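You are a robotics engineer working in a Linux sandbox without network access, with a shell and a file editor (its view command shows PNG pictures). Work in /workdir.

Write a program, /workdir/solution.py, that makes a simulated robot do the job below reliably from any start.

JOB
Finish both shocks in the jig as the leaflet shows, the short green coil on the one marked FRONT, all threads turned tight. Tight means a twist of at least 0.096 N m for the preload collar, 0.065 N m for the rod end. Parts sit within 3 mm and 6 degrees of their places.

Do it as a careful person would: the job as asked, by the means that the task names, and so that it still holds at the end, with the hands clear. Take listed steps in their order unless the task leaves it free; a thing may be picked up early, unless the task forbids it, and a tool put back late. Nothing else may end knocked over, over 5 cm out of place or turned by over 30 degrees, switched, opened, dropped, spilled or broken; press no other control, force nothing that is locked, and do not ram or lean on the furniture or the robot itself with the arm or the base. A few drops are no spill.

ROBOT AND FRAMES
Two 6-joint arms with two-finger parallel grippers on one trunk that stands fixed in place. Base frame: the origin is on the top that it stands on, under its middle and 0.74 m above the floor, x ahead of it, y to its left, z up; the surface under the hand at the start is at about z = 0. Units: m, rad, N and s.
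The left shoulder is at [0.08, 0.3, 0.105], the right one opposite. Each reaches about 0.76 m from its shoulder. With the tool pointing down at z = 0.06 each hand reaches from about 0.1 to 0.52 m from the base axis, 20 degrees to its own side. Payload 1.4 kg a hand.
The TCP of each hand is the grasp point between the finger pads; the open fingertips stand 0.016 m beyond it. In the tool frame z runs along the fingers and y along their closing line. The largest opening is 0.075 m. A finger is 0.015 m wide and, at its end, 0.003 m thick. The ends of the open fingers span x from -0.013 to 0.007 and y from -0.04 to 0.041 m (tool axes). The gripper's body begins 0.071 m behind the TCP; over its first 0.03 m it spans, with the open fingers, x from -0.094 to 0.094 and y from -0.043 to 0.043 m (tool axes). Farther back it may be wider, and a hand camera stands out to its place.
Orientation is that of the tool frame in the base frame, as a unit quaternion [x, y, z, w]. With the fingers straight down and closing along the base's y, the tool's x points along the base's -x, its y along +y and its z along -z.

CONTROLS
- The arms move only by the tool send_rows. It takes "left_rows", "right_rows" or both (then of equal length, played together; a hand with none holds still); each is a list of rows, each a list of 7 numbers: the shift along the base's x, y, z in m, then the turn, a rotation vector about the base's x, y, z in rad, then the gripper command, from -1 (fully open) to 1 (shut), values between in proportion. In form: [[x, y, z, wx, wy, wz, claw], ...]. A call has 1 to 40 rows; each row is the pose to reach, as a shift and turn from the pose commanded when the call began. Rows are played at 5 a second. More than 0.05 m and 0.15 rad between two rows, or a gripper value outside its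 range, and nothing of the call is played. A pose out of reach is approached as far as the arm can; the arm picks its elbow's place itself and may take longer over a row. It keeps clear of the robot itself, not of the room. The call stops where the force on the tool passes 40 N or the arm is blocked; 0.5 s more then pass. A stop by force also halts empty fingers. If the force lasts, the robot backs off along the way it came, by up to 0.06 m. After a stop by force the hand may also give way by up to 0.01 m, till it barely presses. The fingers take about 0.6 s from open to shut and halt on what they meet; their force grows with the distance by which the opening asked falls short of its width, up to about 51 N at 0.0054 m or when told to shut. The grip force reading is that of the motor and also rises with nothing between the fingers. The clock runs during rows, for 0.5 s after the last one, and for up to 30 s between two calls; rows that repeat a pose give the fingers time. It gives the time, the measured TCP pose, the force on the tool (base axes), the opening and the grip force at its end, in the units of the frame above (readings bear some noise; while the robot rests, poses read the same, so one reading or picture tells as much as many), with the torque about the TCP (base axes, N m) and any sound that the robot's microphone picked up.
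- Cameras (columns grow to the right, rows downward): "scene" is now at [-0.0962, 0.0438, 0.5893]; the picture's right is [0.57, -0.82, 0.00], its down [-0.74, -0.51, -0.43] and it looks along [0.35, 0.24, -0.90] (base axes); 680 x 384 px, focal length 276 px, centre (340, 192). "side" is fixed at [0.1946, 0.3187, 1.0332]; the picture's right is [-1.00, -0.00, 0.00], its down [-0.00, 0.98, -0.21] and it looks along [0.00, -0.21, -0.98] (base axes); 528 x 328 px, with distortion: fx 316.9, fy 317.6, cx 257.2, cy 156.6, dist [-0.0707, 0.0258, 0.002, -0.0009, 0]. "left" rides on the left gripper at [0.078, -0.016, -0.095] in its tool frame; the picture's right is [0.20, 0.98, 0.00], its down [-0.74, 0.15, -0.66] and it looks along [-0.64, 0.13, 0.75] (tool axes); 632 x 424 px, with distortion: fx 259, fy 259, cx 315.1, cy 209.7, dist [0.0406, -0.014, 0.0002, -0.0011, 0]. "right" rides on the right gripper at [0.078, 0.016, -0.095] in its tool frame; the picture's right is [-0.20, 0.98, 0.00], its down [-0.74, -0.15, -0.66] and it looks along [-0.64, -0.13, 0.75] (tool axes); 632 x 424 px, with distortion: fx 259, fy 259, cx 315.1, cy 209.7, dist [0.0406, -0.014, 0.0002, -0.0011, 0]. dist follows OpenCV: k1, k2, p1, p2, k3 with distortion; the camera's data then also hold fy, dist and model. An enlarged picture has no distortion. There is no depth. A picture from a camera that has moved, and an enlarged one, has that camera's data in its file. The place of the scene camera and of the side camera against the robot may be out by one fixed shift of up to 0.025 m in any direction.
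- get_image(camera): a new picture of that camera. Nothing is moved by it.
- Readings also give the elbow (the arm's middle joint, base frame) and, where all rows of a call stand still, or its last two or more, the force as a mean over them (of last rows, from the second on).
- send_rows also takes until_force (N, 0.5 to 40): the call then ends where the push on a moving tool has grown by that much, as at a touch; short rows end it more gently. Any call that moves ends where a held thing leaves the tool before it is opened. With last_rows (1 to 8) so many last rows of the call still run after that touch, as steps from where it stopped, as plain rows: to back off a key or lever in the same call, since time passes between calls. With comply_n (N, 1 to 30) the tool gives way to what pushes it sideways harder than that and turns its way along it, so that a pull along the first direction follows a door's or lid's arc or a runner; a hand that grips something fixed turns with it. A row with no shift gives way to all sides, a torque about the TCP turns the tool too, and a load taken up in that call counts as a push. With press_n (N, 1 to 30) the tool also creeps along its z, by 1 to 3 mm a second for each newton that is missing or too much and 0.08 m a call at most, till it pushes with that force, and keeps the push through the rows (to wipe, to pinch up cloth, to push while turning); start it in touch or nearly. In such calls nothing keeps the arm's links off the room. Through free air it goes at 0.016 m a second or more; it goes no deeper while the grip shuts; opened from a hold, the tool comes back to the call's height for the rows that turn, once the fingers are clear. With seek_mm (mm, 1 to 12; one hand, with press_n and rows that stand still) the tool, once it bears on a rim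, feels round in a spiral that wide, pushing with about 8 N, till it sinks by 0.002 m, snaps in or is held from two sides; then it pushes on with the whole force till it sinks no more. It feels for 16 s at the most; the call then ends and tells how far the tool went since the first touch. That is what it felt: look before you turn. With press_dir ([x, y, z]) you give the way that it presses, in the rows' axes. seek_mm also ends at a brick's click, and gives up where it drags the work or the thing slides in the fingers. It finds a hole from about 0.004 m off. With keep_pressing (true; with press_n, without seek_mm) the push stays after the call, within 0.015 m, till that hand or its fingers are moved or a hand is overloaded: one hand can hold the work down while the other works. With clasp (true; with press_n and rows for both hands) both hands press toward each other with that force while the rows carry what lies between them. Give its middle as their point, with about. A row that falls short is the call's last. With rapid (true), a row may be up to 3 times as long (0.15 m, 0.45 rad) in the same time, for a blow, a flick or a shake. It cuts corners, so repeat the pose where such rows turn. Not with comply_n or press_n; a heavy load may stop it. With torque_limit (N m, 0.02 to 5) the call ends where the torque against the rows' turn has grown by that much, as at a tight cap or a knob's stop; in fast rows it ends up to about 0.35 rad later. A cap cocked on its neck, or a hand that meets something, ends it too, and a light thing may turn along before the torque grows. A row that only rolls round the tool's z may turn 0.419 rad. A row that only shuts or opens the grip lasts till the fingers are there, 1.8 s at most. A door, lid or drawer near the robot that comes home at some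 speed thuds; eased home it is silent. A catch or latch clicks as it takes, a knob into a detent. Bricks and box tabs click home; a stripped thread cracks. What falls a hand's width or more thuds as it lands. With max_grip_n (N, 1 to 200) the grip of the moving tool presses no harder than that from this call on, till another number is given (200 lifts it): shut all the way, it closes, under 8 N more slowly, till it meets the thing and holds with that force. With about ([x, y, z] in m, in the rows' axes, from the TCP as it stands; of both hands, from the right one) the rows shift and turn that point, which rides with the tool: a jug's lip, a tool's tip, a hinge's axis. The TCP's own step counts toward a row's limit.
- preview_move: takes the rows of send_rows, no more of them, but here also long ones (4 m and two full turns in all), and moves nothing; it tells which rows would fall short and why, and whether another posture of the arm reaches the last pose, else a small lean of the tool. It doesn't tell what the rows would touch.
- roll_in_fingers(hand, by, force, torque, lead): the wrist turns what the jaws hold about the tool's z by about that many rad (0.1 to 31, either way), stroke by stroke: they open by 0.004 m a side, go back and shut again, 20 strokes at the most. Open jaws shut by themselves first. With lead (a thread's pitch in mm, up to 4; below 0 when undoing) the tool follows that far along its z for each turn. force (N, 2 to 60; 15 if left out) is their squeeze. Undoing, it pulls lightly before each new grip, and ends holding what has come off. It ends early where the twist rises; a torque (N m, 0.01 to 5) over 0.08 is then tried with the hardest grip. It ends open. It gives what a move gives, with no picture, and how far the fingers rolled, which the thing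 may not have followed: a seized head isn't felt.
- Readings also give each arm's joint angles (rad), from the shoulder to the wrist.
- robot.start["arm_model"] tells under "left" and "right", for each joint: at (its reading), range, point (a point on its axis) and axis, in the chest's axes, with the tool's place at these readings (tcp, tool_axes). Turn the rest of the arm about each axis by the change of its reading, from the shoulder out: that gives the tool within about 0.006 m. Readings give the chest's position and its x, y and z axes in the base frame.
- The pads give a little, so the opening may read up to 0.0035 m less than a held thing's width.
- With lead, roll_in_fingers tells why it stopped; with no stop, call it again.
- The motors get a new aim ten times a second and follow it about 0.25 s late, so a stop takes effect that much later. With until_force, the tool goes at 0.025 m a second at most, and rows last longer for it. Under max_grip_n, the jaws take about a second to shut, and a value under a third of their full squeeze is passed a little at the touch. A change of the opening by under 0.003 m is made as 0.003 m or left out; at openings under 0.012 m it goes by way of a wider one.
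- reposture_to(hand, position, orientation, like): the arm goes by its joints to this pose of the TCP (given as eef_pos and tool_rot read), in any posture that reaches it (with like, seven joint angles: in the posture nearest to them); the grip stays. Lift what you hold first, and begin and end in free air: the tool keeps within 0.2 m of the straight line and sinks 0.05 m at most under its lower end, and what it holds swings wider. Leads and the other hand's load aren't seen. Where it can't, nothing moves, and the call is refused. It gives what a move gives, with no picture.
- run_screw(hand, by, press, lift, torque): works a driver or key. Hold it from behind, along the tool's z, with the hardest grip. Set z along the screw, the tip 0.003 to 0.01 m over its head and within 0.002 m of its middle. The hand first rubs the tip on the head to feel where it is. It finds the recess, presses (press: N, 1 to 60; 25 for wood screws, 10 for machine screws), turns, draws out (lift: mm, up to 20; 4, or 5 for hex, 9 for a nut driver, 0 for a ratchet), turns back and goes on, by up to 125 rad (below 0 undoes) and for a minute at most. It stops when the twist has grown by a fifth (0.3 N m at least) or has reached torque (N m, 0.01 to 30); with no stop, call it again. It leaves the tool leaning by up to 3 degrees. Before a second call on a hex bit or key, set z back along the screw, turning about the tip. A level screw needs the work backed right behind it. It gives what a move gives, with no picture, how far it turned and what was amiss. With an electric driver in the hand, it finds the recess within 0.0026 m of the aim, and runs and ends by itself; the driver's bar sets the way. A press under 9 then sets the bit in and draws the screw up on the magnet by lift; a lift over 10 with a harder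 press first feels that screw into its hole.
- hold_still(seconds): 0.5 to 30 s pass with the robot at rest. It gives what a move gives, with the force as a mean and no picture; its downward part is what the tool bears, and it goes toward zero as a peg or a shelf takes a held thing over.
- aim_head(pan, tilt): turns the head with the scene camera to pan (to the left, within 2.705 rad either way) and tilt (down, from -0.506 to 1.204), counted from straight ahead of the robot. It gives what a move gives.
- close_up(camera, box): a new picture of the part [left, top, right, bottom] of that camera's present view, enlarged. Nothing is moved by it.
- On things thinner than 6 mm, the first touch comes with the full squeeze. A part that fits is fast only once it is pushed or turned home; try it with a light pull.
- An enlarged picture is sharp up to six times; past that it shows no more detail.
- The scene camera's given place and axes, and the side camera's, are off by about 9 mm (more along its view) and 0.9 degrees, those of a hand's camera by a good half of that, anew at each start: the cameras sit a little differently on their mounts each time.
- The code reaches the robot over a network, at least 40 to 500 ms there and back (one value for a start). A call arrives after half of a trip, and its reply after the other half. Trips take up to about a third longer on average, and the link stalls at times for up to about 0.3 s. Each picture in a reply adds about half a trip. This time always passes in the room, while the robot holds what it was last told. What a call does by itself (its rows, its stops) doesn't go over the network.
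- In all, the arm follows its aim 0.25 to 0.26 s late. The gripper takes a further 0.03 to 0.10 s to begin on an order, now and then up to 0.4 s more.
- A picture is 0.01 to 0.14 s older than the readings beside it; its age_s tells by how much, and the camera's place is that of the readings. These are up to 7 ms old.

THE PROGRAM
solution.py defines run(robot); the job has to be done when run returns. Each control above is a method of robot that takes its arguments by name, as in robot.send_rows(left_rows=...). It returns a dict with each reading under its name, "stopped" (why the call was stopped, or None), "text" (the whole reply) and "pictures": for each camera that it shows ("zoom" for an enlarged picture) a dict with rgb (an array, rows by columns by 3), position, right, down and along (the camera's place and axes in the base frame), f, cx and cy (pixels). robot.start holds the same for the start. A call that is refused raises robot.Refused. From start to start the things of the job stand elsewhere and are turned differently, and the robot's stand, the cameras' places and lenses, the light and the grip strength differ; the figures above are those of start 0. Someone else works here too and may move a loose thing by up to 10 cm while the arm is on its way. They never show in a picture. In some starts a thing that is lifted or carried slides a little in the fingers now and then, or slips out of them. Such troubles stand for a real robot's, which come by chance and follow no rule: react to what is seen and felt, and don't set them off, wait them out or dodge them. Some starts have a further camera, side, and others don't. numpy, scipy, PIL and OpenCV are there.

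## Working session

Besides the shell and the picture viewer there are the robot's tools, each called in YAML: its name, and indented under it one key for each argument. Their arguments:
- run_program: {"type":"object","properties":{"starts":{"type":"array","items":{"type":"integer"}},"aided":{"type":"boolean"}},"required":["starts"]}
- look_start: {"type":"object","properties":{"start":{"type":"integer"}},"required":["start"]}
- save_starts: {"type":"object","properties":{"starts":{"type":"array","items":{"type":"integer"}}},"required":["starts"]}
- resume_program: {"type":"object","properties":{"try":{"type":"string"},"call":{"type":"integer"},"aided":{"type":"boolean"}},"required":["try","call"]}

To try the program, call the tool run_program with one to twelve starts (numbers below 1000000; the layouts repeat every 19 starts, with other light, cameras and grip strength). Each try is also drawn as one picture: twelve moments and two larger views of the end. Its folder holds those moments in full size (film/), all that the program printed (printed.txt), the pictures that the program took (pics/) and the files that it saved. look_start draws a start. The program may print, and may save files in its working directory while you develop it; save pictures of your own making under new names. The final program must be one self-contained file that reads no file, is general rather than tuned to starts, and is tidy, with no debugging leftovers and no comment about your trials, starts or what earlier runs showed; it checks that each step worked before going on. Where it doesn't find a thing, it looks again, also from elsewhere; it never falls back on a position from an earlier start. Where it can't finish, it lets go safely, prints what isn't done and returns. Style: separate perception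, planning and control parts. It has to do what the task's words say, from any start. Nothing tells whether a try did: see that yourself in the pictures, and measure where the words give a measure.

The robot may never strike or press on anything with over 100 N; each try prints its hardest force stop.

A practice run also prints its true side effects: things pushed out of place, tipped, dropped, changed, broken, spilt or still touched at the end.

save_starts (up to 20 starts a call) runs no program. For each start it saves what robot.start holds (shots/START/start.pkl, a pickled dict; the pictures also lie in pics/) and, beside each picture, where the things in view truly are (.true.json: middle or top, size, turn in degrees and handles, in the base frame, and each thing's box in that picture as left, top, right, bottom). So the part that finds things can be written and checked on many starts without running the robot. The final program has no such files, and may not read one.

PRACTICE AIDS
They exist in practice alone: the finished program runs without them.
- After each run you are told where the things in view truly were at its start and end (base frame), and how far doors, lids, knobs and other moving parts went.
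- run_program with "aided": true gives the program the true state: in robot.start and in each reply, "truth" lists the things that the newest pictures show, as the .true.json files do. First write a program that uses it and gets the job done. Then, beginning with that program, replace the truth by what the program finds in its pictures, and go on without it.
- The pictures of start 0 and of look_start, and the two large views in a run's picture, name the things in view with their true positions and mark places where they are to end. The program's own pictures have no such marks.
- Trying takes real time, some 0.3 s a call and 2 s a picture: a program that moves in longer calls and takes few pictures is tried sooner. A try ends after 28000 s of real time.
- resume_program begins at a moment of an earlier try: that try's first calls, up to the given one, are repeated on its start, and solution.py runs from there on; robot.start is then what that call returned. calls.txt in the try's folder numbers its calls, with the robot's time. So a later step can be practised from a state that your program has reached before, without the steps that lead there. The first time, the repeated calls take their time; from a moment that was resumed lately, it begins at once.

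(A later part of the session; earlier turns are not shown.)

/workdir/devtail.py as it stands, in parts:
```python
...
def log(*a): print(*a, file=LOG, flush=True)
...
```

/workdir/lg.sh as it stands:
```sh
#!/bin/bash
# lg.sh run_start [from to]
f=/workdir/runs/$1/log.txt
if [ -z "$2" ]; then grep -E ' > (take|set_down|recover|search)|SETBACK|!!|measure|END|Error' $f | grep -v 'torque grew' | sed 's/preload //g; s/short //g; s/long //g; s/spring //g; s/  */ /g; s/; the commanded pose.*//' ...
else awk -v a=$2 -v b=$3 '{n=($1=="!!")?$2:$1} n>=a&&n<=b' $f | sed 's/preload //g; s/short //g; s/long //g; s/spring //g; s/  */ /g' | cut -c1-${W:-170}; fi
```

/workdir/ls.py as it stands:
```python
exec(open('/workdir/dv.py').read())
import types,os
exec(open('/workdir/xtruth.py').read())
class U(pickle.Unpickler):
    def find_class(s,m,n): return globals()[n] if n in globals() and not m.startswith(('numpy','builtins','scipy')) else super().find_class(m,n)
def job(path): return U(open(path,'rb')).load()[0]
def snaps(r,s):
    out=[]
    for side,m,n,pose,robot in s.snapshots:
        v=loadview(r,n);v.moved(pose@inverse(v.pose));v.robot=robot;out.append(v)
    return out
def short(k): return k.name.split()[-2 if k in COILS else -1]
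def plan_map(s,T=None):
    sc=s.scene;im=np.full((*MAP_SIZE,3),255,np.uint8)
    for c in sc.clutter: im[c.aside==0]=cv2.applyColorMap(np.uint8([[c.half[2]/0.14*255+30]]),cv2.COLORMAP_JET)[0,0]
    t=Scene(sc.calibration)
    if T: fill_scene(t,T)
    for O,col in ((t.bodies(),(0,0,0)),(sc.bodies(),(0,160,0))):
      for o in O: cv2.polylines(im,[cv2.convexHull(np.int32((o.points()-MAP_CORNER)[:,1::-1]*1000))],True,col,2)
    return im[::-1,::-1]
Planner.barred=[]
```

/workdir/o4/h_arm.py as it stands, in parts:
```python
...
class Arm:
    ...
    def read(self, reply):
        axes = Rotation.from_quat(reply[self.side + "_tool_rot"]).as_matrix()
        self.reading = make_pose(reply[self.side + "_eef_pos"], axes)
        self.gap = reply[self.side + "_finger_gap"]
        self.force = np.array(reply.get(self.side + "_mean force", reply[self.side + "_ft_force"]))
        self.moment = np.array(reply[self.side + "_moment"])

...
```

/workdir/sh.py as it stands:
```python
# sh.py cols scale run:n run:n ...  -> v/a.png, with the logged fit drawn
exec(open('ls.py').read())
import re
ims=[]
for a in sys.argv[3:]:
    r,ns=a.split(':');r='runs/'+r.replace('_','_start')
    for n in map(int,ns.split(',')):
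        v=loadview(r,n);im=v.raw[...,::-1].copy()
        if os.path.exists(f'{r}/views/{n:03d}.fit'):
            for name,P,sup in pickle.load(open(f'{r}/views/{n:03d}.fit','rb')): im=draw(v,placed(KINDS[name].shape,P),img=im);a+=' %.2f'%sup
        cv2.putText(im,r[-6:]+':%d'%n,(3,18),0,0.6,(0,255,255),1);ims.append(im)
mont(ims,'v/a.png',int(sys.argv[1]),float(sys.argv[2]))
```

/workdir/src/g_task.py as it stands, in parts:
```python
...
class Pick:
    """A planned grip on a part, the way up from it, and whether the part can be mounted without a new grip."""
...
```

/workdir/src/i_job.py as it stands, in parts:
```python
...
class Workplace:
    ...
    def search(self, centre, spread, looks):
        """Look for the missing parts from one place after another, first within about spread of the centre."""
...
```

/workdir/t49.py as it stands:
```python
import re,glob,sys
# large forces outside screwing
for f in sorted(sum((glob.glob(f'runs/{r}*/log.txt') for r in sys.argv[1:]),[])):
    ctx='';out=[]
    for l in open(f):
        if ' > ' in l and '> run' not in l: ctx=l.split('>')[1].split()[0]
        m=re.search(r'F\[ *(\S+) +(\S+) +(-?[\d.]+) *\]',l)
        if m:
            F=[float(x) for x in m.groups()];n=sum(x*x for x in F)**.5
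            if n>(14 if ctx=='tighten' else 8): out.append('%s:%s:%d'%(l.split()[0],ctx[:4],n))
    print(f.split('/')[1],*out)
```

run_program:
  starts: [81,76,85,86,87,90,91,92,93,94,107,108]

```text
start 81: the program ran to its end; ended at 1466 s after 698 calls; force stops 0; side effects: none; picture: runs/044_start81/film.png
truly, at the start (base frame, m): short green coil middle [0.301, -0.211, 0.042], turned -78.0 degrees; spring cup middle [0.148, -0.252, 0.006], turned 17.0 degrees; long orange coil middle [0.21, 0.186, 0.042], turned -85.0 degrees; spring cup middle [0.115, -0.109, 0.006], turned -169.0 degrees; preload collar middle [0.302, -0.352, 0.005], turned -33.0 degrees; rod end middle [0.353, -0.345, 0.006], turned 163.0 degrees; preload collar middle [0.262, -0.063, 0.005], turned 70.0 degrees; rod end middle [0.196, -0.046, 0.006], turned -13.0 degrees; peg board middle [0.273, -0.256, 0.01], turned -96.0 degrees; stripped gear middle [0.309, -0.435, 0.02], turned -90.0 degrees; mug middle [0.57, 0.3, 0.048], turned 130.0 degrees; leaflet middle [0.514, -0.112, 0.133], turned -80.0 degrees; gear board middle [0.265, -0.435, 0.011], turned -90.0 degrees; new gear middle [0.221, -0.435, 0.02], turned -90.0 degrees; peg board middle [0.285, 0.088, 0.01], turned -90.0 degrees; leaflet middle [0.529, -0.6, 0.133], turned -90.0 degrees
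truly, at the end (base frame, m): short green coil middle [0.305, -0.048, 0.075], turned -36.0 degrees; spring cup middle [0.305, -0.132, 0.128], turned -151.0 degrees; long orange coil middle [0.305, -0.132, 0.083], turned -151.0 degrees; spring cup middle [0.305, -0.048, 0.112], turned -62.0 degrees; preload collar middle [0.305, -0.048, 0.036], turned -52.0 degrees; rod end middle [0.305, -0.132, 0.148], turned 31.0 degrees; preload collar middle [0.305, -0.132, 0.036], turned 31.0 degrees; rod end middle [0.305, -0.048, 0.132], turned 6.0 degrees; stripped gear middle [0.309, -0.435, 0.02], turned -90.0 degrees; peg board middle [0.273, -0.256, 0.01], turned -96.0 degrees; new gear middle [0.221, -0.435, 0.02], turned -90.0 degrees; gear board middle [0.265, -0.435, 0.011], turned -90.0 degrees; peg board middle [0.285, 0.088, 0.01], turned -90.0 degrees; mug middle [0.57, 0.3, 0.048], turned 130.0 degrees; leaflet middle [0.514, -0.112, 0.133], turned -80.0 degrees; leaflet middle [0.529, -0.6, 0.133], turned -90.0 degrees
REAR spring cup: out of reach; trying again
Both shocks are finished.

start 76: the program ran to its end; ended at 1575 s after 788 calls; force stops 0; side effects: none; picture: runs/044_start76/film.png
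truly, at the start (base frame, m): short green coil middle [0.362, -0.037, 0.042], turned -96.0 degrees; spring cup middle [0.166, 0.072, 0.006], turned 87.0 degrees; long orange coil middle [0.313, 0.446, 0.042], turned 141.0 degrees; spring cup middle [0.191, 0.021, 0.006], turned -13.0 degrees; preload collar middle [0.163, -0.058, 0.005], turned -114.0 degrees; rod end middle [0.06, -0.124, 0.006], turned -133.0 degrees; preload collar middle [0.371, 0.381, 0.009], turned -68.0 degrees; rod end middle [0.399, 0.063, 0.006], turned -108.0 degrees; peg board middle [0.328, 0.315, 0.01], turned -81.0 degrees; stripped gear middle [0.309, -0.235, 0.02], turned -90.0 degrees; leaflet middle [0.529, -0.4, 0.133], turned -90.0 degrees; gear board middle [0.265, -0.235, 0.011], turned -90.0 degrees; leaflet middle [0.556, 0.183, 0.133], turned -85.0 degrees; new gear middle [0.221, -0.235, 0.02], turned -90.0 degrees; mug middle [0.57, 0.5, 0.048], turned 130.0 degrees; peg board middle [0.322, -0.06, 0.01], turned -96.0 degrees
truly, at the end (base frame, m): short green coil middle [0.305, 0.152, 0.075], turned -85.0 degrees; spring cup middle [0.305, 0.068, 0.128], turned 6.0 degrees; long orange coil middle [0.305, 0.069, 0.083], turned 27.0 degrees; spring cup middle [0.305, 0.153, 0.112], turned 81.0 degrees; preload collar middle [0.305, 0.152, 0.036], turned -43.0 degrees; rod end middle [0.305, 0.152, 0.132], turned -116.0 degrees; preload collar middle [0.305, 0.068, 0.036], turned -148.0 degrees; rod end middle [0.305, 0.068, 0.148], turned 60.0 degrees; peg board middle [0.328, 0.315, 0.01], turned -81.0 degrees; new gear middle [0.221, -0.235, 0.02], turned -90.0 degrees; stripped gear middle [0.309, -0.235, 0.02], turned -90.0 degrees; gear board middle [0.265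, -0.235, 0.011], turned -90.0 degrees; leaflet middle [0.529, -0.4, 0.133], turned -90.0 degrees; scrap tray middle [0.332, -0.57, 0.012], turned -90.0 degrees; leaflet middle [0.556, 0.183, 0.133], turned -85.0 degrees; clutch board middle [0.205, -0.605, 0.011], turned -90.0 degrees
FRONT spring cup: the spring cup is not where it was; trying again
FRONT rod end: the rod end is not on its thread; trying again
Both shocks are finished.

start 85: the program ran to its end; ended at 1820 s after 713 calls; force stops 0; side effects: none; picture: runs/044_start85/film.png
truly, at the start (base frame, m): short green coil middle [0.344, -0.115, 0.034], turned -143.0 degrees; spring cup middle [0.384, -0.248, 0.006], turned -101.0 degrees; long orange coil middle [0.385, 0.171, 0.05], turned 52.0 degrees; spring cup middle [0.194, 0.102, 0.006], turned -91.0 degrees; preload collar middle [0.222, -0.093, 0.005], turned 98.0 degrees; rod end middle [0.081, -0.132, 0.006], turned -5.0 degrees; preload collar middle [0.225, 0.012, 0.005], turned 130.0 degrees; rod end middle [0.265, -0.04, 0.006], turned 24.0 degrees; stripped gear middle [0.309, -0.385, 0.02], turned -90.0 degrees; peg board middle [0.332, 0.185, 0.01], turned -115.0 degrees; peg board middle [0.285, -0.218, 0.01], turned -90.0 degrees; gear board middle [0.265, -0.385, 0.011], turned -90.0 degrees; mug middle [0.57, 0.35, 0.048], turned 130.0 degrees; new gear middle [0.221, -0.385, 0.02], turned -90.0 degrees; leaflet middle [0.529, -0.55, 0.133], turned -90.0 degrees; leaflet middle [0.549, 0.007, 0.133], turned -89.0 degrees
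truly, at the end (base frame, m): short green coil middle [0.305, 0.002, 0.075], turned -98.0 degrees; spring cup middle [0.306, 0.002, 0.112], turned -38.0 degrees; long orange coil middle [0.305, -0.083, 0.083], turned 64.0 degrees; spring cup middle [0.305, -0.082, 0.128], turned -171.0 degrees; preload collar middle [0.305, -0.082, 0.036], turned 166.0 degrees; rod end middle [0.305, 0.002, 0.132], turned -122.0 degrees; preload collar middle [0.305, 0.002, 0.036], turned 59.0 degrees; rod end middle [0.305, -0.082, 0.148], turned 0.0 degrees; stripped gear middle [0.309, -0.385, 0.02], turned -90.0 degrees; new gear middle [0.221, -0.385, 0.02], turned -90.0 degrees; gear board middle [0.265, -0.385, 0.011], turned -90.0 degrees; peg board middle [0.285, -0.218, 0.01], turned -90.0 degrees; peg board middle [0.332, 0.185, 0.01], turned -114.0 degrees; leaflet middle [0.529, -0.55, 0.133], turned -90.0 degrees; mug middle [0.57, 0.35, 0.048], turned 130.0 degrees; leaflet middle [0.549, 0.007, 0.133], turned -89.0 degrees
FRONT rod end: the hand is held up; trying again
Both shocks are finished.

start 86: the program ran to its end; ended at 1644 s after 696 calls; force stops 0; side effects: none; picture: runs/044_start86/film.png
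truly, at the start (base frame, m): short green coil middle [0.26, -0.109, 0.02], turned -157.0 degrees; spring cup middle [0.383, -0.257, 0.006], turned -136.0 degrees; long orange coil middle [0.401, 0.13, 0.013], turned -26.0 degrees; spring cup middle [0.409, 0.076, 0.006], turned -170.0 degrees; preload collar middle [0.141, -0.068, 0.005], turned 158.0 degrees; rod end middle [0.393, -0.121, 0.006], turned 168.0 degrees; preload collar middle [0.257, 0.036, 0.005], turned 130.0 degrees; rod end middle [0.46, 0.288, 0.006], turned 169.0 degrees; stripped gear middle [0.309, -0.335, 0.02], turned -90.0 degrees; gear board middle [0.265, -0.335, 0.011], turned -90.0 degrees; peg board middle [0.285, 0.188, 0.01], turned -90.0 degrees; peg board middle [0.285, -0.168, 0.01], turned -90.0 degrees; new gear middle [0.221, -0.335, 0.02], turned -90.0 degrees; mug middle [0.57, 0.4, 0.048], turned 130.0 degrees; leaflet middle [0.529, -0.5, 0.133], turned -90.0 degrees; leaflet middle [0.55, 0.029, 0.133], turned -85.0 degrees
truly, at the end (base frame, m): short green coil middle [0.305, 0.053, 0.075], turned -89.0 degrees; spring cup middle [0.305, -0.032, 0.128], turned -179.0 degrees; long orange coil middle [0.304, -0.032, 0.083], turned 123.0 degrees; spring cup middle [0.305, 0.052, 0.112], turned -172.0 degrees; preload collar middle [0.305, 0.052, 0.037], turned -113.0 degrees; rod end middle [0.305, 0.052, 0.132], turned -9.0 degrees; preload collar middle [0.305, -0.032, 0.036], turned 46.0 degrees; rod end middle [0.305, -0.032, 0.148], turned 149.0 degrees; stripped gear middle [0.309, -0.335, 0.02], turned -90.0 degrees; new gear middle [0.221, -0.335, 0.02], turned -90.0 degrees; gear board middle [0.265, -0.335, 0.011], turned -90.0 degrees; peg board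 middle [0.285, 0.188, 0.01], turned -90.0 degrees; peg board middle [0.285, -0.168, 0.01], turned -90.0 degrees; leaflet middle [0.529, -0.5, 0.133], turned -90.0 degrees; mug middle [0.57, 0.4, 0.048], turned 130.0 degrees; scrap tray middle [0.332, -0.67, 0.012], turned -90.0 degrees
REAR preload collar: the preload collar is not where it was; trying again
Both shocks are finished.

start 87: the program ran to its end; ended at 1407 s after 677 calls; force stops 0; side effects: none; picture: runs/044_start87/film.png
truly, at the start (base frame, m): short green coil middle [0.323, -0.141, 0.042], turned -90.0 degrees; spring cup middle [0.388, -0.05, 0.006], turned -89.0 degrees; long orange coil middle [0.241, 0.114, 0.05], turned -50.0 degrees; spring cup middle [0.213, 0.343, 0.006], turned -76.0 degrees; preload collar middle [0.1, -0.14, 0.005], turned 41.0 degrees; rod end middle [0.183, -0.039, 0.006], turned 83.0 degrees; preload collar middle [0.393, 0.11, 0.005], turned -67.0 degrees; rod end middle [0.169, -0.138, 0.006], turned 50.0 degrees; stripped gear middle [0.309, -0.335, 0.02], turned -90.0 degrees; gear board middle [0.265, -0.335, 0.011], turned -90.0 degrees; peg board middle [0.285, -0.168, 0.01], turned -90.0 degrees; new gear middle [0.221, -0.335, 0.02], turned -90.0 degrees; mug middle [0.57, 0.4, 0.048], turned 130.0 degrees; leaflet middle [0.529, -0.5, 0.133], turned -90.0 degrees; leaflet middle [0.546, 0.081, 0.133], turned -94.0 degrees; peg board middle [0.208, 0.073, 0.01], turned -106.0 degrees
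truly, at the end (base frame, m): short green coil middle [0.305, 0.052, 0.075], turned -79.0 degrees; spring cup middle [0.305, 0.052, 0.112], turned -22.0 degrees; long orange coil middle [0.305, -0.032, 0.083], turned -99.0 degrees; spring cup middle [0.305, -0.032, 0.128], turned 141.0 degrees; preload collar middle [0.305, 0.052, 0.036], turned 159.0 degrees; rod end middle [0.305, -0.032, 0.148], turned 9.0 degrees; preload collar middle [0.305, -0.032, 0.036], turned -118.0 degrees; rod end middle [0.305, 0.052, 0.132], turned 63.0 degrees; stripped gear middle [0.309, -0.335, 0.02], turned -90.0 degrees; new gear middle [0.221, -0.335, 0.02], turned -90.0 degrees; gear board middle [0.265, -0.335, 0.011], turned -90.0 degrees; peg board middle [0.285, -0.167, 0.01], turned -90.0 degrees; leaflet middle [0.529, -0.5, 0.133], turned -90.0 degrees; peg board middle [0.208, 0.073, 0.01], turned -106.0 degrees; mug middle [0.57, 0.4, 0.048], turned 130.0 degrees; leaflet middle [0.546, 0.081, 0.133], turned -94.0 degrees
Both shocks are finished.

start 90: the program ran to its end; ended at 1503 s after 686 calls; force stops 0; side effects: none; picture: runs/044_start90/film.png
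truly, at the start (base frame, m): short green coil middle [0.363, 0.082, 0.034], turned -127.0 degrees; spring cup middle [0.245, -0.121, 0.014], turned 90.0 degrees; long orange coil middle [0.292, 0.324, 0.05], turned -82.0 degrees; spring cup middle [0.161, 0.168, 0.006], turned -80.0 degrees; preload collar middle [0.259, 0.2, 0.005], turned -1.0 degrees; rod end middle [0.166, 0.1, 0.006], turned -11.0 degrees; preload collar middle [0.179, 0.022, 0.005], turned 69.0 degrees; rod end middle [0.256, 0.137, 0.006], turned -14.0 degrees; stripped gear middle [0.309, -0.235, 0.02], turned -90.0 degrees; leaflet middle [0.529, -0.4, 0.133], turned -90.0 degrees; peg board middle [0.258, 0.292, 0.01], turned -82.0 degrees; gear board middle [0.265, -0.235, 0.011], turned -90.0 degrees; new gear middle [0.221, -0.235, 0.02], turned -90.0 degrees; leaflet middle [0.538, 0.128, 0.133], turned -100.0 degrees; peg board middle [0.293, -0.1, 0.01], turned -61.0 degrees; mug middle [0.57, 0.5, 0.048], turned 130.0 degrees
truly, at the end (base frame, m): short green coil middle [0.305, 0.152, 0.075], turned -71.0 degrees; spring cup middle [0.305, 0.068, 0.128], turned 115.0 degrees; long orange coil middle [0.305, 0.068, 0.083], turned -167.0 degrees; spring cup middle [0.305, 0.152, 0.112], turned -172.0 degrees; preload collar middle [0.305, 0.068, 0.037], turned -10.0 degrees; rod end middle [0.305, 0.152, 0.132], turned -28.0 degrees; preload collar middle [0.305, 0.152, 0.036], turned -162.0 degrees; rod end middle [0.305, 0.068, 0.148], turned -149.0 degrees; stripped gear middle [0.309, -0.235, 0.02], turned -90.0 degrees; peg board middle [0.256, 0.292, 0.01], turned -82.0 degrees; new gear middle [0.221, -0.235, 0.02], turned -90.0 degrees; gear board middle [0.265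, -0.235, 0.011], turned -90.0 degrees; leaflet middle [0.529, -0.4, 0.133], turned -90.0 degrees; peg board middle [0.293, -0.1, 0.01], turned -61.0 degrees; scrap tray middle [0.332, -0.57, 0.012], turned -90.0 degrees; leaflet middle [0.538, 0.128, 0.133], turned -100.0 degrees
REAR spring cup: the spring cup is not where it was; trying again
FRONT rod end: the rod end is not where it was; trying again
Both shocks are finished.

start 91: the program ran to its end; ended at 1933 s after 877 calls; force stops 0; side effects: none; picture: runs/044_start91/film.png
truly, at the start (base frame, m): short green coil middle [0.343, -0.208, 0.013], turned -116.0 degrees; spring cup middle [0.153, -0.253, 0.006], turned -130.0 degrees; long orange coil middle [0.351, 0.2, 0.042], turned 129.0 degrees; spring cup middle [0.215, -0.102, 0.006], turned -132.0 degrees; preload collar middle [0.225, -0.224, 0.009], turned -49.0 degrees; rod end middle [0.396, -0.359, 0.006], turned -57.0 degrees; preload collar middle [0.186, 0.236, 0.005], turned -81.0 degrees; rod end middle [0.224, 0.109, 0.014], turned -170.0 degrees; peg board middle [0.286, -0.281, 0.01], turned -87.0 degrees; stripped gear middle [0.309, -0.435, 0.02], turned -90.0 degrees; gear board middle [0.265, -0.435, 0.011], turned -90.0 degrees; new gear middle [0.221, -0.435, 0.02], turned -90.0 degrees; mug middle [0.57, 0.3, 0.048], turned 130.0 degrees; leaflet middle [0.472, -0.102, 0.133], turned -88.0 degrees; peg board middle [0.27, 0.102, 0.01], turned -96.0 degrees; leaflet middle [0.529, -0.6, 0.133], turned -90.0 degrees
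truly, at the end (base frame, m): short green coil middle [0.305, -0.048, 0.075], turned 141.0 degrees; spring cup middle [0.305, -0.132, 0.128], turned -72.0 degrees; long orange coil middle [0.305, -0.132, 0.083], turned 146.0 degrees; spring cup middle [0.305, -0.048, 0.112], turned -44.0 degrees; preload collar middle [0.305, -0.048, 0.037], turned -148.0 degrees; preload collar middle [0.305, -0.132, 0.036], turned -22.0 degrees; rod end middle [0.305, -0.132, 0.148], turned 29.0 degrees; peg board middle [0.286, -0.281, 0.01], turned -87.0 degrees; stripped gear middle [0.309, -0.435, 0.02], turned -90.0 degrees; new gear middle [0.221, -0.435, 0.02], turned -90.0 degrees; gear board middle [0.265, -0.435, 0.011], turned -90.0 degrees; peg board middle [0.27, 0.102, 0.01], turned -96.0 degrees; leaflet middle [0.472, -0.102, 0.133], turned -88.0 degrees; mug middle [0.57, 0.3, 0.048], turned 130.0 degrees; leaflet middle [0.529, -0.6, 0.133], turned -90.0 degrees
FRONT short green coil: stopped in row 4 (left hand): the held thing left the tool; the commanded pose is now the measured one; trying again
REAR spring cup: the spring cup is not where it was; trying again
Both shocks are finished.

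start 92: the program ran to its end; ended at 1593 s after 710 calls; force stops 0; side effects: none; picture: runs/044_start92/film.png
truly, at the start (base frame, m): short green coil middle [0.287, -0.104, 0.042], turned -98.0 degrees; spring cup middle [0.134, -0.124, 0.006], turned 73.0 degrees; long orange coil middle [0.42, 0.266, 0.042], turned -113.0 degrees; spring cup middle [0.119, 0.056, 0.006], turned -120.0 degrees; preload collar middle [0.311, -0.241, 0.005], turned -22.0 degrees; rod end middle [0.289, 0.116, 0.006], turned -18.0 degrees; preload collar middle [0.242, -0.023, 0.005], turned 2.0 degrees; rod end middle [0.224, 0.289, 0.006], turned -88.0 degrees; stripped gear middle [0.309, -0.335, 0.02], turned -90.0 degrees; gear board middle [0.265, -0.335, 0.011], turned -90.0 degrees; peg board middle [0.285, 0.188, 0.01], turned -90.0 degrees; new gear middle [0.221, -0.335, 0.02], turned -90.0 degrees; mug middle [0.57, 0.4, 0.048], turned 130.0 degrees; peg board middle [0.275, -0.146, 0.01], turned -80.0 degrees; leaflet middle [0.529, -0.5, 0.133], turned -90.0 degrees; leaflet middle [0.487, 0.014, 0.133], turned -96.0 degrees
truly, at the end (base frame, m): short green coil middle [0.306, 0.052, 0.075], turned -54.0 degrees; spring cup middle [0.305, 0.052, 0.112], turned 147.0 degrees; long orange coil middle [0.306, -0.032, 0.083], turned -114.0 degrees; spring cup middle [0.305, -0.032, 0.128], turned 165.0 degrees; preload collar middle [0.305, 0.052, 0.036], turned -73.0 degrees; rod end middle [0.305, -0.032, 0.148], turned 19.0 degrees; preload collar middle [0.305, -0.032, 0.036], turned 41.0 degrees; rod end middle [0.305, 0.052, 0.132], turned -55.0 degrees; stripped gear middle [0.309, -0.335, 0.02], turned -90.0 degrees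; new gear middle [0.221, -0.335, 0.02], turned -90.0 degrees; gear board middle [0.265, -0.335, 0.011], turned -90.0 degrees; peg board middle [0.285, 0.188, 0.01], turned -90.0 degrees; peg board middle [0.275, -0.146, 0.01], turned -80.0 degrees; leaflet middle [0.529, -0.5, 0.133], turned -90.0 degrees; mug middle [0.57, 0.4, 0.048], turned 130.0 degrees; scrap tray middle [0.332, -0.67, 0.012], turned -90.0 degrees
Both shocks are finished.

start 93: the program ran to its end; ended at 1496 s after 687 calls; force stops 0; side effects: none; picture: runs/044_start93/film.png
truly, at the start (base frame, m): short green coil middle [0.321, -0.183, 0.042], turned 151.0 degrees; spring cup middle [0.341, -0.072, 0.006], turned 138.0 degrees; long orange coil middle [0.211, 0.24, 0.013], turned -21.0 degrees; spring cup middle [0.171, -0.089, 0.006], turned -58.0 degrees; preload collar middle [0.242, 0.035, 0.005], turned -136.0 degrees; rod end middle [0.365, -0.013, 0.006], turned -172.0 degrees; preload collar middle [0.359, 0.107, 0.005], turned -95.0 degrees; rod end middle [0.25, -0.055, 0.006], turned -114.0 degrees; stripped gear middle [0.309, -0.335, 0.02], turned -90.0 degrees; gear board middle [0.265, -0.335, 0.011], turned -90.0 degrees; peg board middle [0.294, -0.173, 0.01], turned -83.0 degrees; new gear middle [0.221, -0.335, 0.02], turned -90.0 degrees; mug middle [0.57, 0.4, 0.048], turned 130.0 degrees; leaflet middle [0.529, -0.5, 0.133], turned -90.0 degrees; leaflet middle [0.526, 0.054, 0.133], turned -90.0 degrees; peg board middle [0.155, 0.144, 0.01], turned -110.0 degrees
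truly, at the end (base frame, m): short green coil middle [0.306, 0.052, 0.075], turned 167.0 degrees; spring cup middle [0.305, -0.032, 0.128], turned -176.0 degrees; long orange coil middle [0.305, -0.033, 0.083], turned -146.0 degrees; spring cup middle [0.305, 0.052, 0.112], turned 40.0 degrees; preload collar middle [0.305, 0.052, 0.037], turned 178.0 degrees; rod end middle [0.305, 0.052, 0.132], turned -11.0 degrees; preload collar middle [0.305, -0.032, 0.037], turned -86.0 degrees; rod end middle [0.305, -0.032, 0.148], turned -101.0 degrees; stripped gear middle [0.309, -0.335, 0.02], turned -90.0 degrees; new gear middle [0.221, -0.335, 0.02], turned -90.0 degrees; gear board middle [0.265, -0.335, 0.011], turned -90.0 degrees; peg board middle [0.294, -0.173, 0.01], turned -83.0 degrees; peg board middle [0.155, 0.144, 0.01], turned -110.0 degrees; leaflet middle [0.529, -0.5, 0.133], turned -90.0 degrees; mug middle [0.57, 0.4, 0.048], turned 130.0 degrees; leaflet middle [0.526, 0.054, 0.133], turned -90.0 degrees
Both shocks are finished.

start 94: the program ran to its end; ended at 1467 s after 724 calls; force stops 0; side effects: none; picture: runs/044_start94/film.png
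truly, at the start (base frame, m): short green coil middle [0.339, -0.098, 0.034], turned -150.0 degrees; spring cup middle [0.403, -0.079, 0.006], turned 77.0 degrees; long orange coil middle [0.389, 0.047, 0.042], turned -144.0 degrees; spring cup middle [0.261, 0.036, 0.006], turned 136.0 degrees; preload collar middle [0.401, -0.159, 0.005], turned 178.0 degrees; rod end middle [0.13, -0.196, 0.006], turned 103.0 degrees; preload collar middle [0.463, 0.282, 0.005], turned 43.0 degrees; rod end middle [0.205, -0.042, 0.006], turned 17.0 degrees; stripped gear middle [0.309, -0.335, 0.02], turned -90.0 degrees; gear board middle [0.265, -0.335, 0.011], turned -90.0 degrees; peg board middle [0.285, 0.188, 0.01], turned -90.0 degrees; peg board middle [0.285, -0.168, 0.01], turned -90.0 degrees; new gear middle [0.221, -0.335, 0.02], turned -90.0 degrees; mug middle [0.57, 0.4, 0.048], turned 130.0 degrees; leaflet middle [0.529, -0.5, 0.133], turned -90.0 degrees; leaflet middle [0.554, 0.001, 0.133], turned -90.0 degrees
truly, at the end (base frame, m): short green coil middle [0.305, 0.052, 0.075], turned -101.0 degrees; spring cup middle [0.304, 0.052, 0.112], turned 135.0 degrees; long orange coil middle [0.305, -0.032, 0.083], turned -144.0 degrees; spring cup middle [0.305, -0.032, 0.128], turned 0.0 degrees; preload collar middle [0.305, 0.052, 0.036], turned 168.0 degrees; rod end middle [0.305, 0.052, 0.132], turned 60.0 degrees; preload collar middle [0.305, -0.032, 0.036], turned 32.0 degrees; rod end middle [0.305, -0.032, 0.148], turned 65.0 degrees; stripped gear middle [0.309, -0.335, 0.02], turned -90.0 degrees; new gear middle [0.221, -0.335, 0.02], turned -90.0 degrees; gear board middle [0.265, -0.335, 0.011], turned -90.0 degrees; peg board middle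 [0.285, 0.188, 0.01], turned -90.0 degrees; peg board middle [0.285, -0.168, 0.01], turned -90.0 degrees; leaflet middle [0.529, -0.5, 0.133], turned -90.0 degrees; mug middle [0.57, 0.4, 0.048], turned 130.0 degrees; scrap tray middle [0.332, -0.67, 0.012], turned -90.0 degrees
Both shocks are finished.

start 107: the program ran to its end; ended at 1541 s after 762 calls; force stops 0; side effects: none; picture: runs/044_start107/film.png
truly, at the start (base frame, m): short green coil middle [0.331, -0.037, 0.034], turned 163.0 degrees; spring cup middle [0.165, -0.009, 0.006], turned 94.0 degrees; long orange coil middle [0.323, 0.132, 0.042], turned 177.0 degrees; spring cup middle [0.196, 0.091, 0.006], turned 51.0 degrees; preload collar middle [0.112, -0.03, 0.005], turned -145.0 degrees; rod end middle [0.341, -0.092, 0.006], turned -82.0 degrees; preload collar middle [0.094, 0.125, 0.005], turned 123.0 degrees; rod end middle [0.117, 0.206, 0.006], turned 7.0 degrees; mug middle [0.52, 0.4, 0.048], turned 130.0 degrees; stripped gear middle [0.259, -0.335, 0.02], turned -90.0 degrees; peg board middle [0.235, -0.168, 0.01], turned -90.0 degrees; peg board middle [0.235, 0.188, 0.01], turned -90.0 degrees; gear board middle [0.215, -0.335, 0.011], turned -90.0 degrees; leaflet middle [0.493, 0.061, 0.133], turned -97.0 degrees; new gear middle [0.171, -0.335, 0.02], turned -90.0 degrees; leaflet middle [0.483, -0.5, 0.133], turned -91.0 degrees
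truly, at the end (base frame, m): short green coil middle [0.255, 0.052, 0.075], turned -173.0 degrees; spring cup middle [0.255, 0.052, 0.112], turned -179.0 degrees; long orange coil middle [0.255, -0.032, 0.083], turned 116.0 degrees; spring cup middle [0.255, -0.032, 0.128], turned 27.0 degrees; preload collar middle [0.255, 0.052, 0.036], turned -66.0 degrees; rod end middle [0.255, 0.052, 0.132], turned -73.0 degrees; preload collar middle [0.255, -0.032, 0.036], turned 10.0 degrees; rod end middle [0.255, -0.032, 0.148], turned 153.0 degrees; stripped gear middle [0.259, -0.335, 0.02], turned -90.0 degrees; gear board middle [0.215, -0.335, 0.011], turned -90.0 degrees; new gear middle [0.171, -0.335, 0.02], turned -90.0 degrees; peg board middle [0.235, 0.188, 0.01], turned -90.0 degrees; peg board middle [0.235, -0.168, 0.01], turned -90.0 degrees; leaflet middle [0.483, -0.5, 0.133], turned -91.0 degrees; mug middle [0.52, 0.4, 0.048], turned 130.0 degrees; leaflet middle [0.493, 0.061, 0.133], turned -97.0 degrees
REAR rod end: the rod end can't be made out in the fingers; trying again
Both shocks are finished.

start 108: the program ran to its end; ended at 1466 s after 652 calls; force stops 0; side effects: none; picture: runs/044_start108/film.png
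truly, at the start (base frame, m): short green coil middle [0.247, -0.088, 0.034], turned 3.0 degrees; spring cup middle [0.137, -0.14, 0.006], turned -113.0 degrees; long orange coil middle [0.424, 0.158, 0.013], turned 163.0 degrees; spring cup middle [0.174, -0.086, 0.006], turned 118.0 degrees; preload collar middle [0.391, -0.204, 0.005], turned -172.0 degrees; rod end middle [0.369, -0.012, 0.006], turned -29.0 degrees; preload collar middle [0.48, 0.175, 0.005], turned -8.0 degrees; rod end middle [0.141, 0.175, 0.006], turned -30.0 degrees; peg board middle [0.285, -0.268, 0.01], turned -90.0 degrees; stripped gear middle [0.309, -0.435, 0.02], turned -90.0 degrees; mug middle [0.57, 0.3, 0.048], turned 130.0 degrees; gear board middle [0.265, -0.435, 0.011], turned -90.0 degrees; new gear middle [0.221, -0.435, 0.02], turned -90.0 degrees; peg board middle [0.295, 0.079, 0.01], turned -100.0 degrees; leaflet middle [0.556, -0.072, 0.133], turned -87.0 degrees; leaflet middle [0.529, -0.6, 0.133], turned -90.0 degrees
truly, at the end (base frame, m): short green coil middle [0.305, -0.048, 0.075], turned -17.0 degrees; spring cup middle [0.305, -0.132, 0.128], turned -36.0 degrees; long orange coil middle [0.304, -0.132, 0.083], turned -147.0 degrees; spring cup middle [0.305, -0.048, 0.112], turned 156.0 degrees; preload collar middle [0.305, -0.048, 0.036], turned 117.0 degrees; rod end middle [0.305, -0.132, 0.148], turned 60.0 degrees; preload collar middle [0.305, -0.132, 0.037], turned -97.0 degrees; rod end middle [0.305, -0.048, 0.132], turned 9.0 degrees; peg board middle [0.285, -0.268, 0.01], turned -90.0 degrees; stripped gear middle [0.309, -0.435, 0.02], turned -90.0 degrees; new gear middle [0.221, -0.435, 0.02], turned -90.0 degrees; gear board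 middle [0.265, -0.435, 0.011], turned -90.0 degrees; peg board middle [0.295, 0.079, 0.01], turned -100.0 degrees; mug middle [0.57, 0.3, 0.048], turned 130.0 degrees; leaflet middle [0.556, -0.072, 0.133], turned -87.0 degrees; leaflet middle [0.529, -0.6, 0.133], turned -90.0 degrees
Both shocks are finished.
```

```bash
cd /workdir; ./lg.sh 044_start76 | tail -16; python t49.py 044_; grep -c thud runs/044_*/log.txt | grep -v ':0'; python - <<'E'
import cv2
im=cv2.imread('runs/044_start91/film.png');cv2.imwrite('v/a.png',im[600:])
E
```

```text
 509 SETBACK in tighten: the rod end is not on its thread
 509 > recover t=919
 527 measure rod end FRONT -> None
 527 > search [0.31 0.16 0. ] 0.1200 8 t=946
 532 > take Pick(left rod end<[435.6 25.1 8.9] z[-0.44 0.88 -0.17]> 2.76 th-76 w23 False) t=956
 544 > set_down left FRONT t=980
 550 > take Pick(right rod end<[ 205.6 -116. 7.6] z[-0.71 0.69 -0.14]> 3.92 th92 w23 True) t=997
 647 measure rod end FRONT -> 0.0009
 647 > take Pick(left rod end<[422.3 66.1 8.2] z[-0.94 0.29 -0.17]> 1.61 th-99 w31 False) t=1251
 662 > set_down left REAR t=1276
 669 > take Pick(right rod end<[208.1 -4.4 7.6] z[-0.97 0.22 -0.14]> 3.81 th92 w23 True) t=1292
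 675 > search [ 0.19 -0. 0.01] 0.1200 8 t=1311
 675 > take Pick(right rod end<[208.3 -5.9 8.5] z[-0.64 0.76 -0.11]> 3.82 th92 w23 True) t=1311
 786 measure rod end REAR -> -0.0005
END tilts []
END cpu 109.999286244
044_start107
044_start108
044_start76
044_start81 620:take:9
044_start85
044_start86
044_start87
044_start90
044_start91
044_start92
044_start93
044_start94
runs/044_start76/log.txt:1
```

View /workdir/v/a.png

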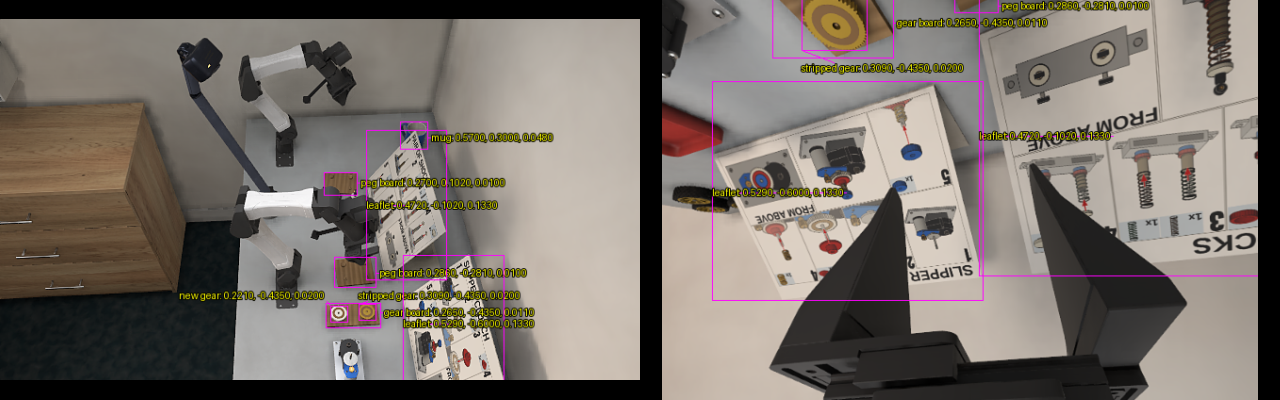

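```bash
cd /workdir && n=$(grep thud runs/044_start76/log.txt | awk '{print $2}'); W=190 ./lg.sh 044_start76 $((n-16)) $((n+1)); ./lg.sh 044_start91 | tail -22; python sh.py 2 0.7 044_91:875,876
```

```text
 480 fit_part rod end -> Fit(0.91,164,<[ 204.2 -113. 42.4] z[-0.74 0.65 -0.14]>)
 480 check_hold right -> rod end<[21. 0.2 11.1] z[-1. -0. 0.06]>
 480 > run t=859
 483 fit_part rod end -> Fit(0.91,157,<[311.9 160. 145.7] z[-0.01 -0. 1. ]>)
 483 check_hold right -> rod end<[21. 0.3 10.9] z[-1. -0. 0.06]>
 484 follow -> lag [1.8 1.1 5.2] j[ 3 8 13 -19 3 1] F[0.3 0. 2.1] M[-0.09 0. 0.06] gap 13.3 part <[311.3 160.3 137.7] z[ 0. -0. 1.]>
 485 settle -> [-0.6 1.5 -0.1 -0.1 0.1 0.1]
 487 fit_part rod end -> Fit(0.91,158,<[309.9 160.5 131.7] z[0. 0. 1.]>)
 487 check_hold right -> rod end<[21. 0.3 10.9] z[-1. -0. 0.06]>
 489 settle -> [ 0.3 -0.6 -0.2 -0. 0.2 -0.3]
 490 follow -> lag [0.3 0.4 7.3] j[-1 13 6 -6 -5 -1] F[-1. 0. 1.6] M[-0.05 0.06 -0.03] gap 13.3 part <[310.7 159.7 123. ] z[-0. -0.01 1. ]>
 491 follow -> lag [0.9 1.7 6.6] j[ 2 1 5 18 4 0] F[0. 0.8 1.6] M[-0.04 -0.02 -0.03] gap 13.3 part <[310.8 160.8 123.1] z[-0.01 -0.03 1. ]>
 492 follow -> lag [0.1 1.2 6.3] j[ 0 1 1 24 3 2] F[0.8 0. 0.9] M[ 0. -0.01 0.03] gap 13.3 part <[309.8 160.3 123.4] z[-0.01 -0.03 1. ]>
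 493 follow -> lag [ 0.5 -0.7 7.6] j[ 2 11 -6 24 4 -3] F[-1.1 -3.4 1.9] M[0. 0.03 0.05] gap 13.3 part <[310.4 159.7 123.2] z[-0.01 -0.02 1. ]>
 494 follow -> lag [ 0. -2. -10.3] j[ 1 -15 -14 11 0 -3] F[ 0.1 -1.2 -2.3] M[-0.01 0. 0.03] gap 13.3 part <[310.8 157.2 125.7] z[0.01 0.01 1. ]>
 495 follow -> lag [0.4 0. 6.3] j[ 2 13 1 1 5 0] F[-0.2 -0.2 1.7] M[-0.05 0.02 0.01] gap 13.3 part <[310.7 159.9 123.3] z[-0. -0.01 1. ]>
 !! 496 send_rows None ['heard: thud']
 497 follow -> lag [ 0.1 -2.6 -9.3] j[ 1 -11 -15 8 0 0] F[-0.3 -1.6 -2.3] M[ 0.05 -0.02 -0.02] gap 25.4
 497 > tighten rod end FRONT t=894
 497 strokes rod end FRONT -> Strokes(left p10 [ 70. -130.])
 497 strokes rod end FRONT -> Strokes(left p10 [ 70. -130.])
 497 > run t=894
 437 > take Pick(left green coil<[255.5 27.3 14. ] z[-0.89 -0.45 -0.01]> 3.67 th70 w35 True) t=855
 483 measure green coil FRONT -> -0.0054
 493 measure green coil FRONT -> -0.0031
 493 > take Pick(left orange coil<[348.2 201.6 0.5] z[ 0.02 -0.03 1. ]> 4.15 th40 w35 True) t=968
 528 measure orange coil REAR -> 0.0038
 528 > take Pick(left cup<[ 209.1 -102.4 1.2] z[-0. -0. 1.]> 4.30 th29 w37 True) t=1035
 562 measure cup FRONT -> 0.0027
 562 > take Pick(right cup<[ 146.1 -252.4 2. ] z[ 0.01 -0. 1. ]> 3.15 th-19 w37 True) t=1107
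 !! 563 send_rows None ["right hand out of reach, approached as far as the arm can: row 10 (row 10: the arm would meet the robot's
 570 SETBACK in take: the cup is not where it was
 570 > recover t=1123
 571 > search [ 0.15 -0.25 0.01] 0.1200 8 t=1125
 574 > take Pick(left cup<[ 145.9 -181.5 0.3] z[-0.01 0.03 1. ]> 4.09 th40 w37 True) t=1127
 639 measure cup REAR -> 0.0008
 639 > take Pick(right rod end<[ 399.1 -354.3 8.2] z[-0.82 -0.55 -0.15]> 3.52 th-59 w23 True) t=1274
 742 measure rod end FRONT -> 0.0008
 742 > take Pick(right rod end<[218.8 102.1 11.4] z[-0.17 0.98 -0.12]> 0.07 th132 w19 False) t=1566
 759 > set_down right REAR t=1608
 765 > take Pick(left rod end<[313.8 213.3 7.6] z[ 0.18 0.97 -0.14]> 3.96 th92 w23 True) t=1622
 875 measure rod end REAR -> 0.0017
END tilts []
END cpu 106.562993922Traceback (most recent call last):
  File "/workdir/sh.py", line 8, in <module>
    v=loadview(r,n);im=v.raw[...,::-1].copy()
  File "<string>", line 44, in loadview
FileNotFoundError: [Errno 2] No such file or directory: 'runs/044_start91/views/876.pkl'
```

View /workdir/v/a.png

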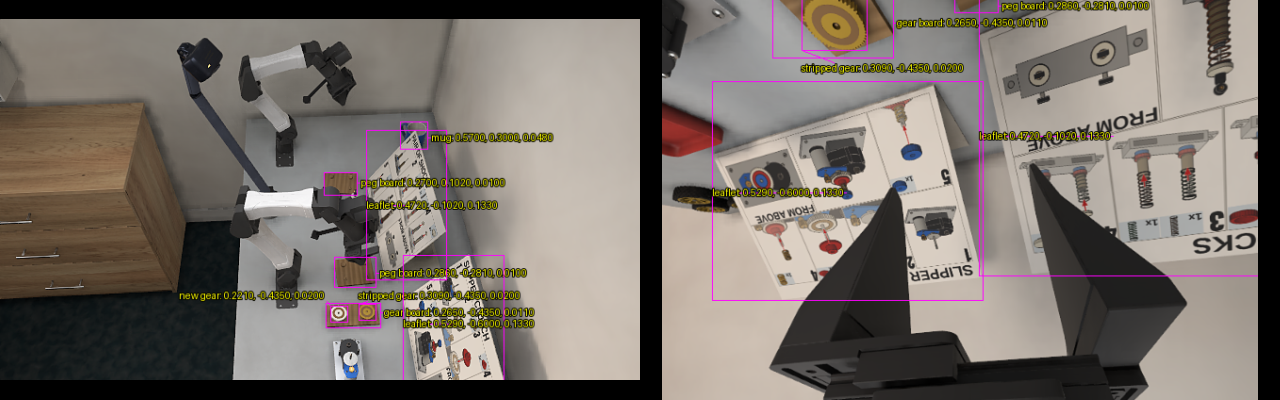

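```bash
cd /workdir && cat > t51.py <<'E'
import re,glob,sys
def P(b):
    return float(re.search(r'part <\[ *\S+ +\S+ +([\d.]+)',b).group(1)),float(re.search(r'lag \[ *\S+ +\S+ +(-?[\d.]+)',b).group(1)),float(re.search(r'F\[ *\S+ +\S+ +(-?[\d.]+)',b).group(1))
for f in sorted(sum((glob.glob(f'runs/{r}_*/log.txt') for r in sys.argv[1:]),[])):
    L=open(f).read().split('\n')
    for i,l in enumerate(L):
        if '> take' in l and 'rod end' in l: th=re.search(r'th(-?\d+)',l).group(1);side=l.split('Pick(')[1][0];rod=True
        elif '> take' in l: rod=False
        if '> run' in l and rod and 'strokes' not in L[i-1]:
            j=i+1
            while j<len(L) and ' > ' not in L[j]: j+=1
            B=L[i+1:j];D=[P(b) for b in B if 'follow' in b and 'part <' in b][1:]
            print(f.split('/')[1].replace('start',''),side,th,*['%.1f/%.1fN'%(b[0]-a[0],b[2]) for a,b in zip(D,D[1:]) if a[1]>0 and b[1]<0 and b[0]-b[1]-a[0]>11],'THUD' if any('thud' in b for b in B) else '', 'SB' if any('SETBACK' in b for b in B) else '')
E
python t51.py 044 | sort -k3,3n; python sh.py 2 0.7 044_91:874,875; n=$(grep -m1 SETBACK runs/044_start107/log.txt | awk '{print $1}'); W=150 ./lg.sh 044_start107 $((n-14)) $n; n=$(grep -m1 SETBACK runs/044_start85/log.txt | awk '{print $1}'); W=150 ./lg.sh 044_start85 $((n-10)) $((n+2))
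```

```text
044_86 l -67 1.3/-4.8N  
044_86 r -67 1.2/-3.9N  
044_107 l -59 0.7/-6.5N  
044_107 r -59 0.8/-5.7N  
044_91 r -59 1.1/-4.5N  
044_92 l -59 0.8/-4.5N  
044_93 l -59 0.8/-2.8N  
044_94 r -59 0.9/-4.6N  
044_90 r -52 0.7/-4.6N  
044_81 r 76 12.5/0.1N 0.8/-7.3N  
044_90 l 76 0.8/-6.5N  
044_107 l 84  SB
044_87 r 84 1.4/-4.6N  
044_94 r 84 1.0/-4.5N  
044_108 l 92 0.8/-2.8N  
044_108 l 92 0.8/-3.2N  
044_76 r 92 0.8/-2.6N  
044_76 r 92 1.5/-4.0N  
044_76 r 92 2.5/-2.3N THUD 
044_81 l 92 1.1/-4.4N  
044_85 l 92  SB
044_85 l 92 0.5/-5.2N  
044_87 l 92 0.7/-4.4N  
044_91 l 92 5.9/-2.1N 0.9/-3.7N  
044_92 l 92 0.4/-4.1N  
044_93 l 92 0.6/-5.1N  
044_85 l 100 0.9/-3.0N  
 218 follow -> lag [-0.4 1.5 0.1] j[ -2 -10 15 -11 -1 -3] F[-0.2 3.8 -0.1] M[-0.06 -0.01 -0.03] gap 39.6
 220 follow -> lag [-0.9 0.4 0.1] j[-6 4 -8 4 -7 13] F[-1.1 -3.8 0.1] M[0.07 0.08 0.08] gap 27.6
 220 stroke -> False
 222 follow -> lag [ 0.1 0.8 -0.5] j[-3 -5 3 1 -6 -5] F[0.4 5.5 1.4] M[-0.03 -0.03 -0.03] gap 39.6
 224 follow -> lag [-0.6 0.1 -0.5] j[ -5 9 -18 13 -8 9] F[-3. -5.1 -0.5] M[0.09 0.06 0.04] gap 27.6
 224 stroke -> False
 226 follow -> lag [-0.8 1.4 0.1] j[-4 -3 4 0 -3 -5] F[ 0.7 4.4 -0.3] M[ 0.01 0.01 -0.04] gap 39.6
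 228 follow -> lag [-0.3 -0.1 0.3] j[ -5 -4 4 -7 -10 12] F[-1.6 -6.6 0.4] M[0.12 0.01 0.16] gap 27.6
 228 stroke -> False
 230 follow -> lag [1. 1.3 0. ] j[ 0 -11 16 -11 -3 -5] F[0.2 1.1 0. ] M[ 0.04 0. -0.05] gap 39.6
 !! 232 send_rows stopped in row 3 (right hand): the torque grew by the amount asked; the commanded pose is now the measured one ['stopped in row 3 (r
 232 SETBACK in follow: stopped in row 3 (right hand): the torque grew by the amount asked; the commanded pose is now the measured one
 189 follow -> lag [-0.6 1.7 -0.8] j[-6 -9 8 -3 -6 -7] F[0.4 3.1 0.2] M[-0.05 0.04 -0.02] gap 39.8
 190 add_jig -> Fit(0.79,159,<[309. -48.3 -0.1] z[-0. -0. 1.]>)[ 0.8 0.5 0.2 0.1 -1.8 0.8]
 192 settle -> [-0.2 0.1 -0.3 0. -0.1 -0.1]
 194 follow -> lag [-1.7 -1.7 -0.8] j[ -7 -6 2 -13 -8 19] F[-4.7 -6.4 1. ] M[ 0.08 -0.08 0.21] gap 27.8
 195 follow -> lag [-1.6 -1.8 -0.9] j[ -6 -8 4 -15 -8 20] F[-3.7 -4.1 0. ] M[ 0.06 -0.1 0.23] gap 27.8
 195 bears_twist -> True
 195 stroke -> True
 197 follow -> lag [-0.2 0.9 -0.3] j[-4 -7 8 -6 -4 -8] F[-0.3 -1.6 -0.4] M[ 0.05 -0.01 -0.04] gap 39.8
 !! 199 send_rows stopped in row 3 (right hand): the torque grew by the amount asked; the commanded pose is now the measured one ['stopped in row 3 (r
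 199 SETBACK in follow: stopped in row 3 (right hand): the torque grew by the amount asked; the commanded pose is now the measured one
 200 follow -> lag [-1. 0.1 0.2] j[ 2 11 -13 8 9 30] F[-2. -3.3 -0.2] M[ 0.07 -0.05 0.24] gap 27.8
 200 bears_twist -> True
 200 stroke -> True
```

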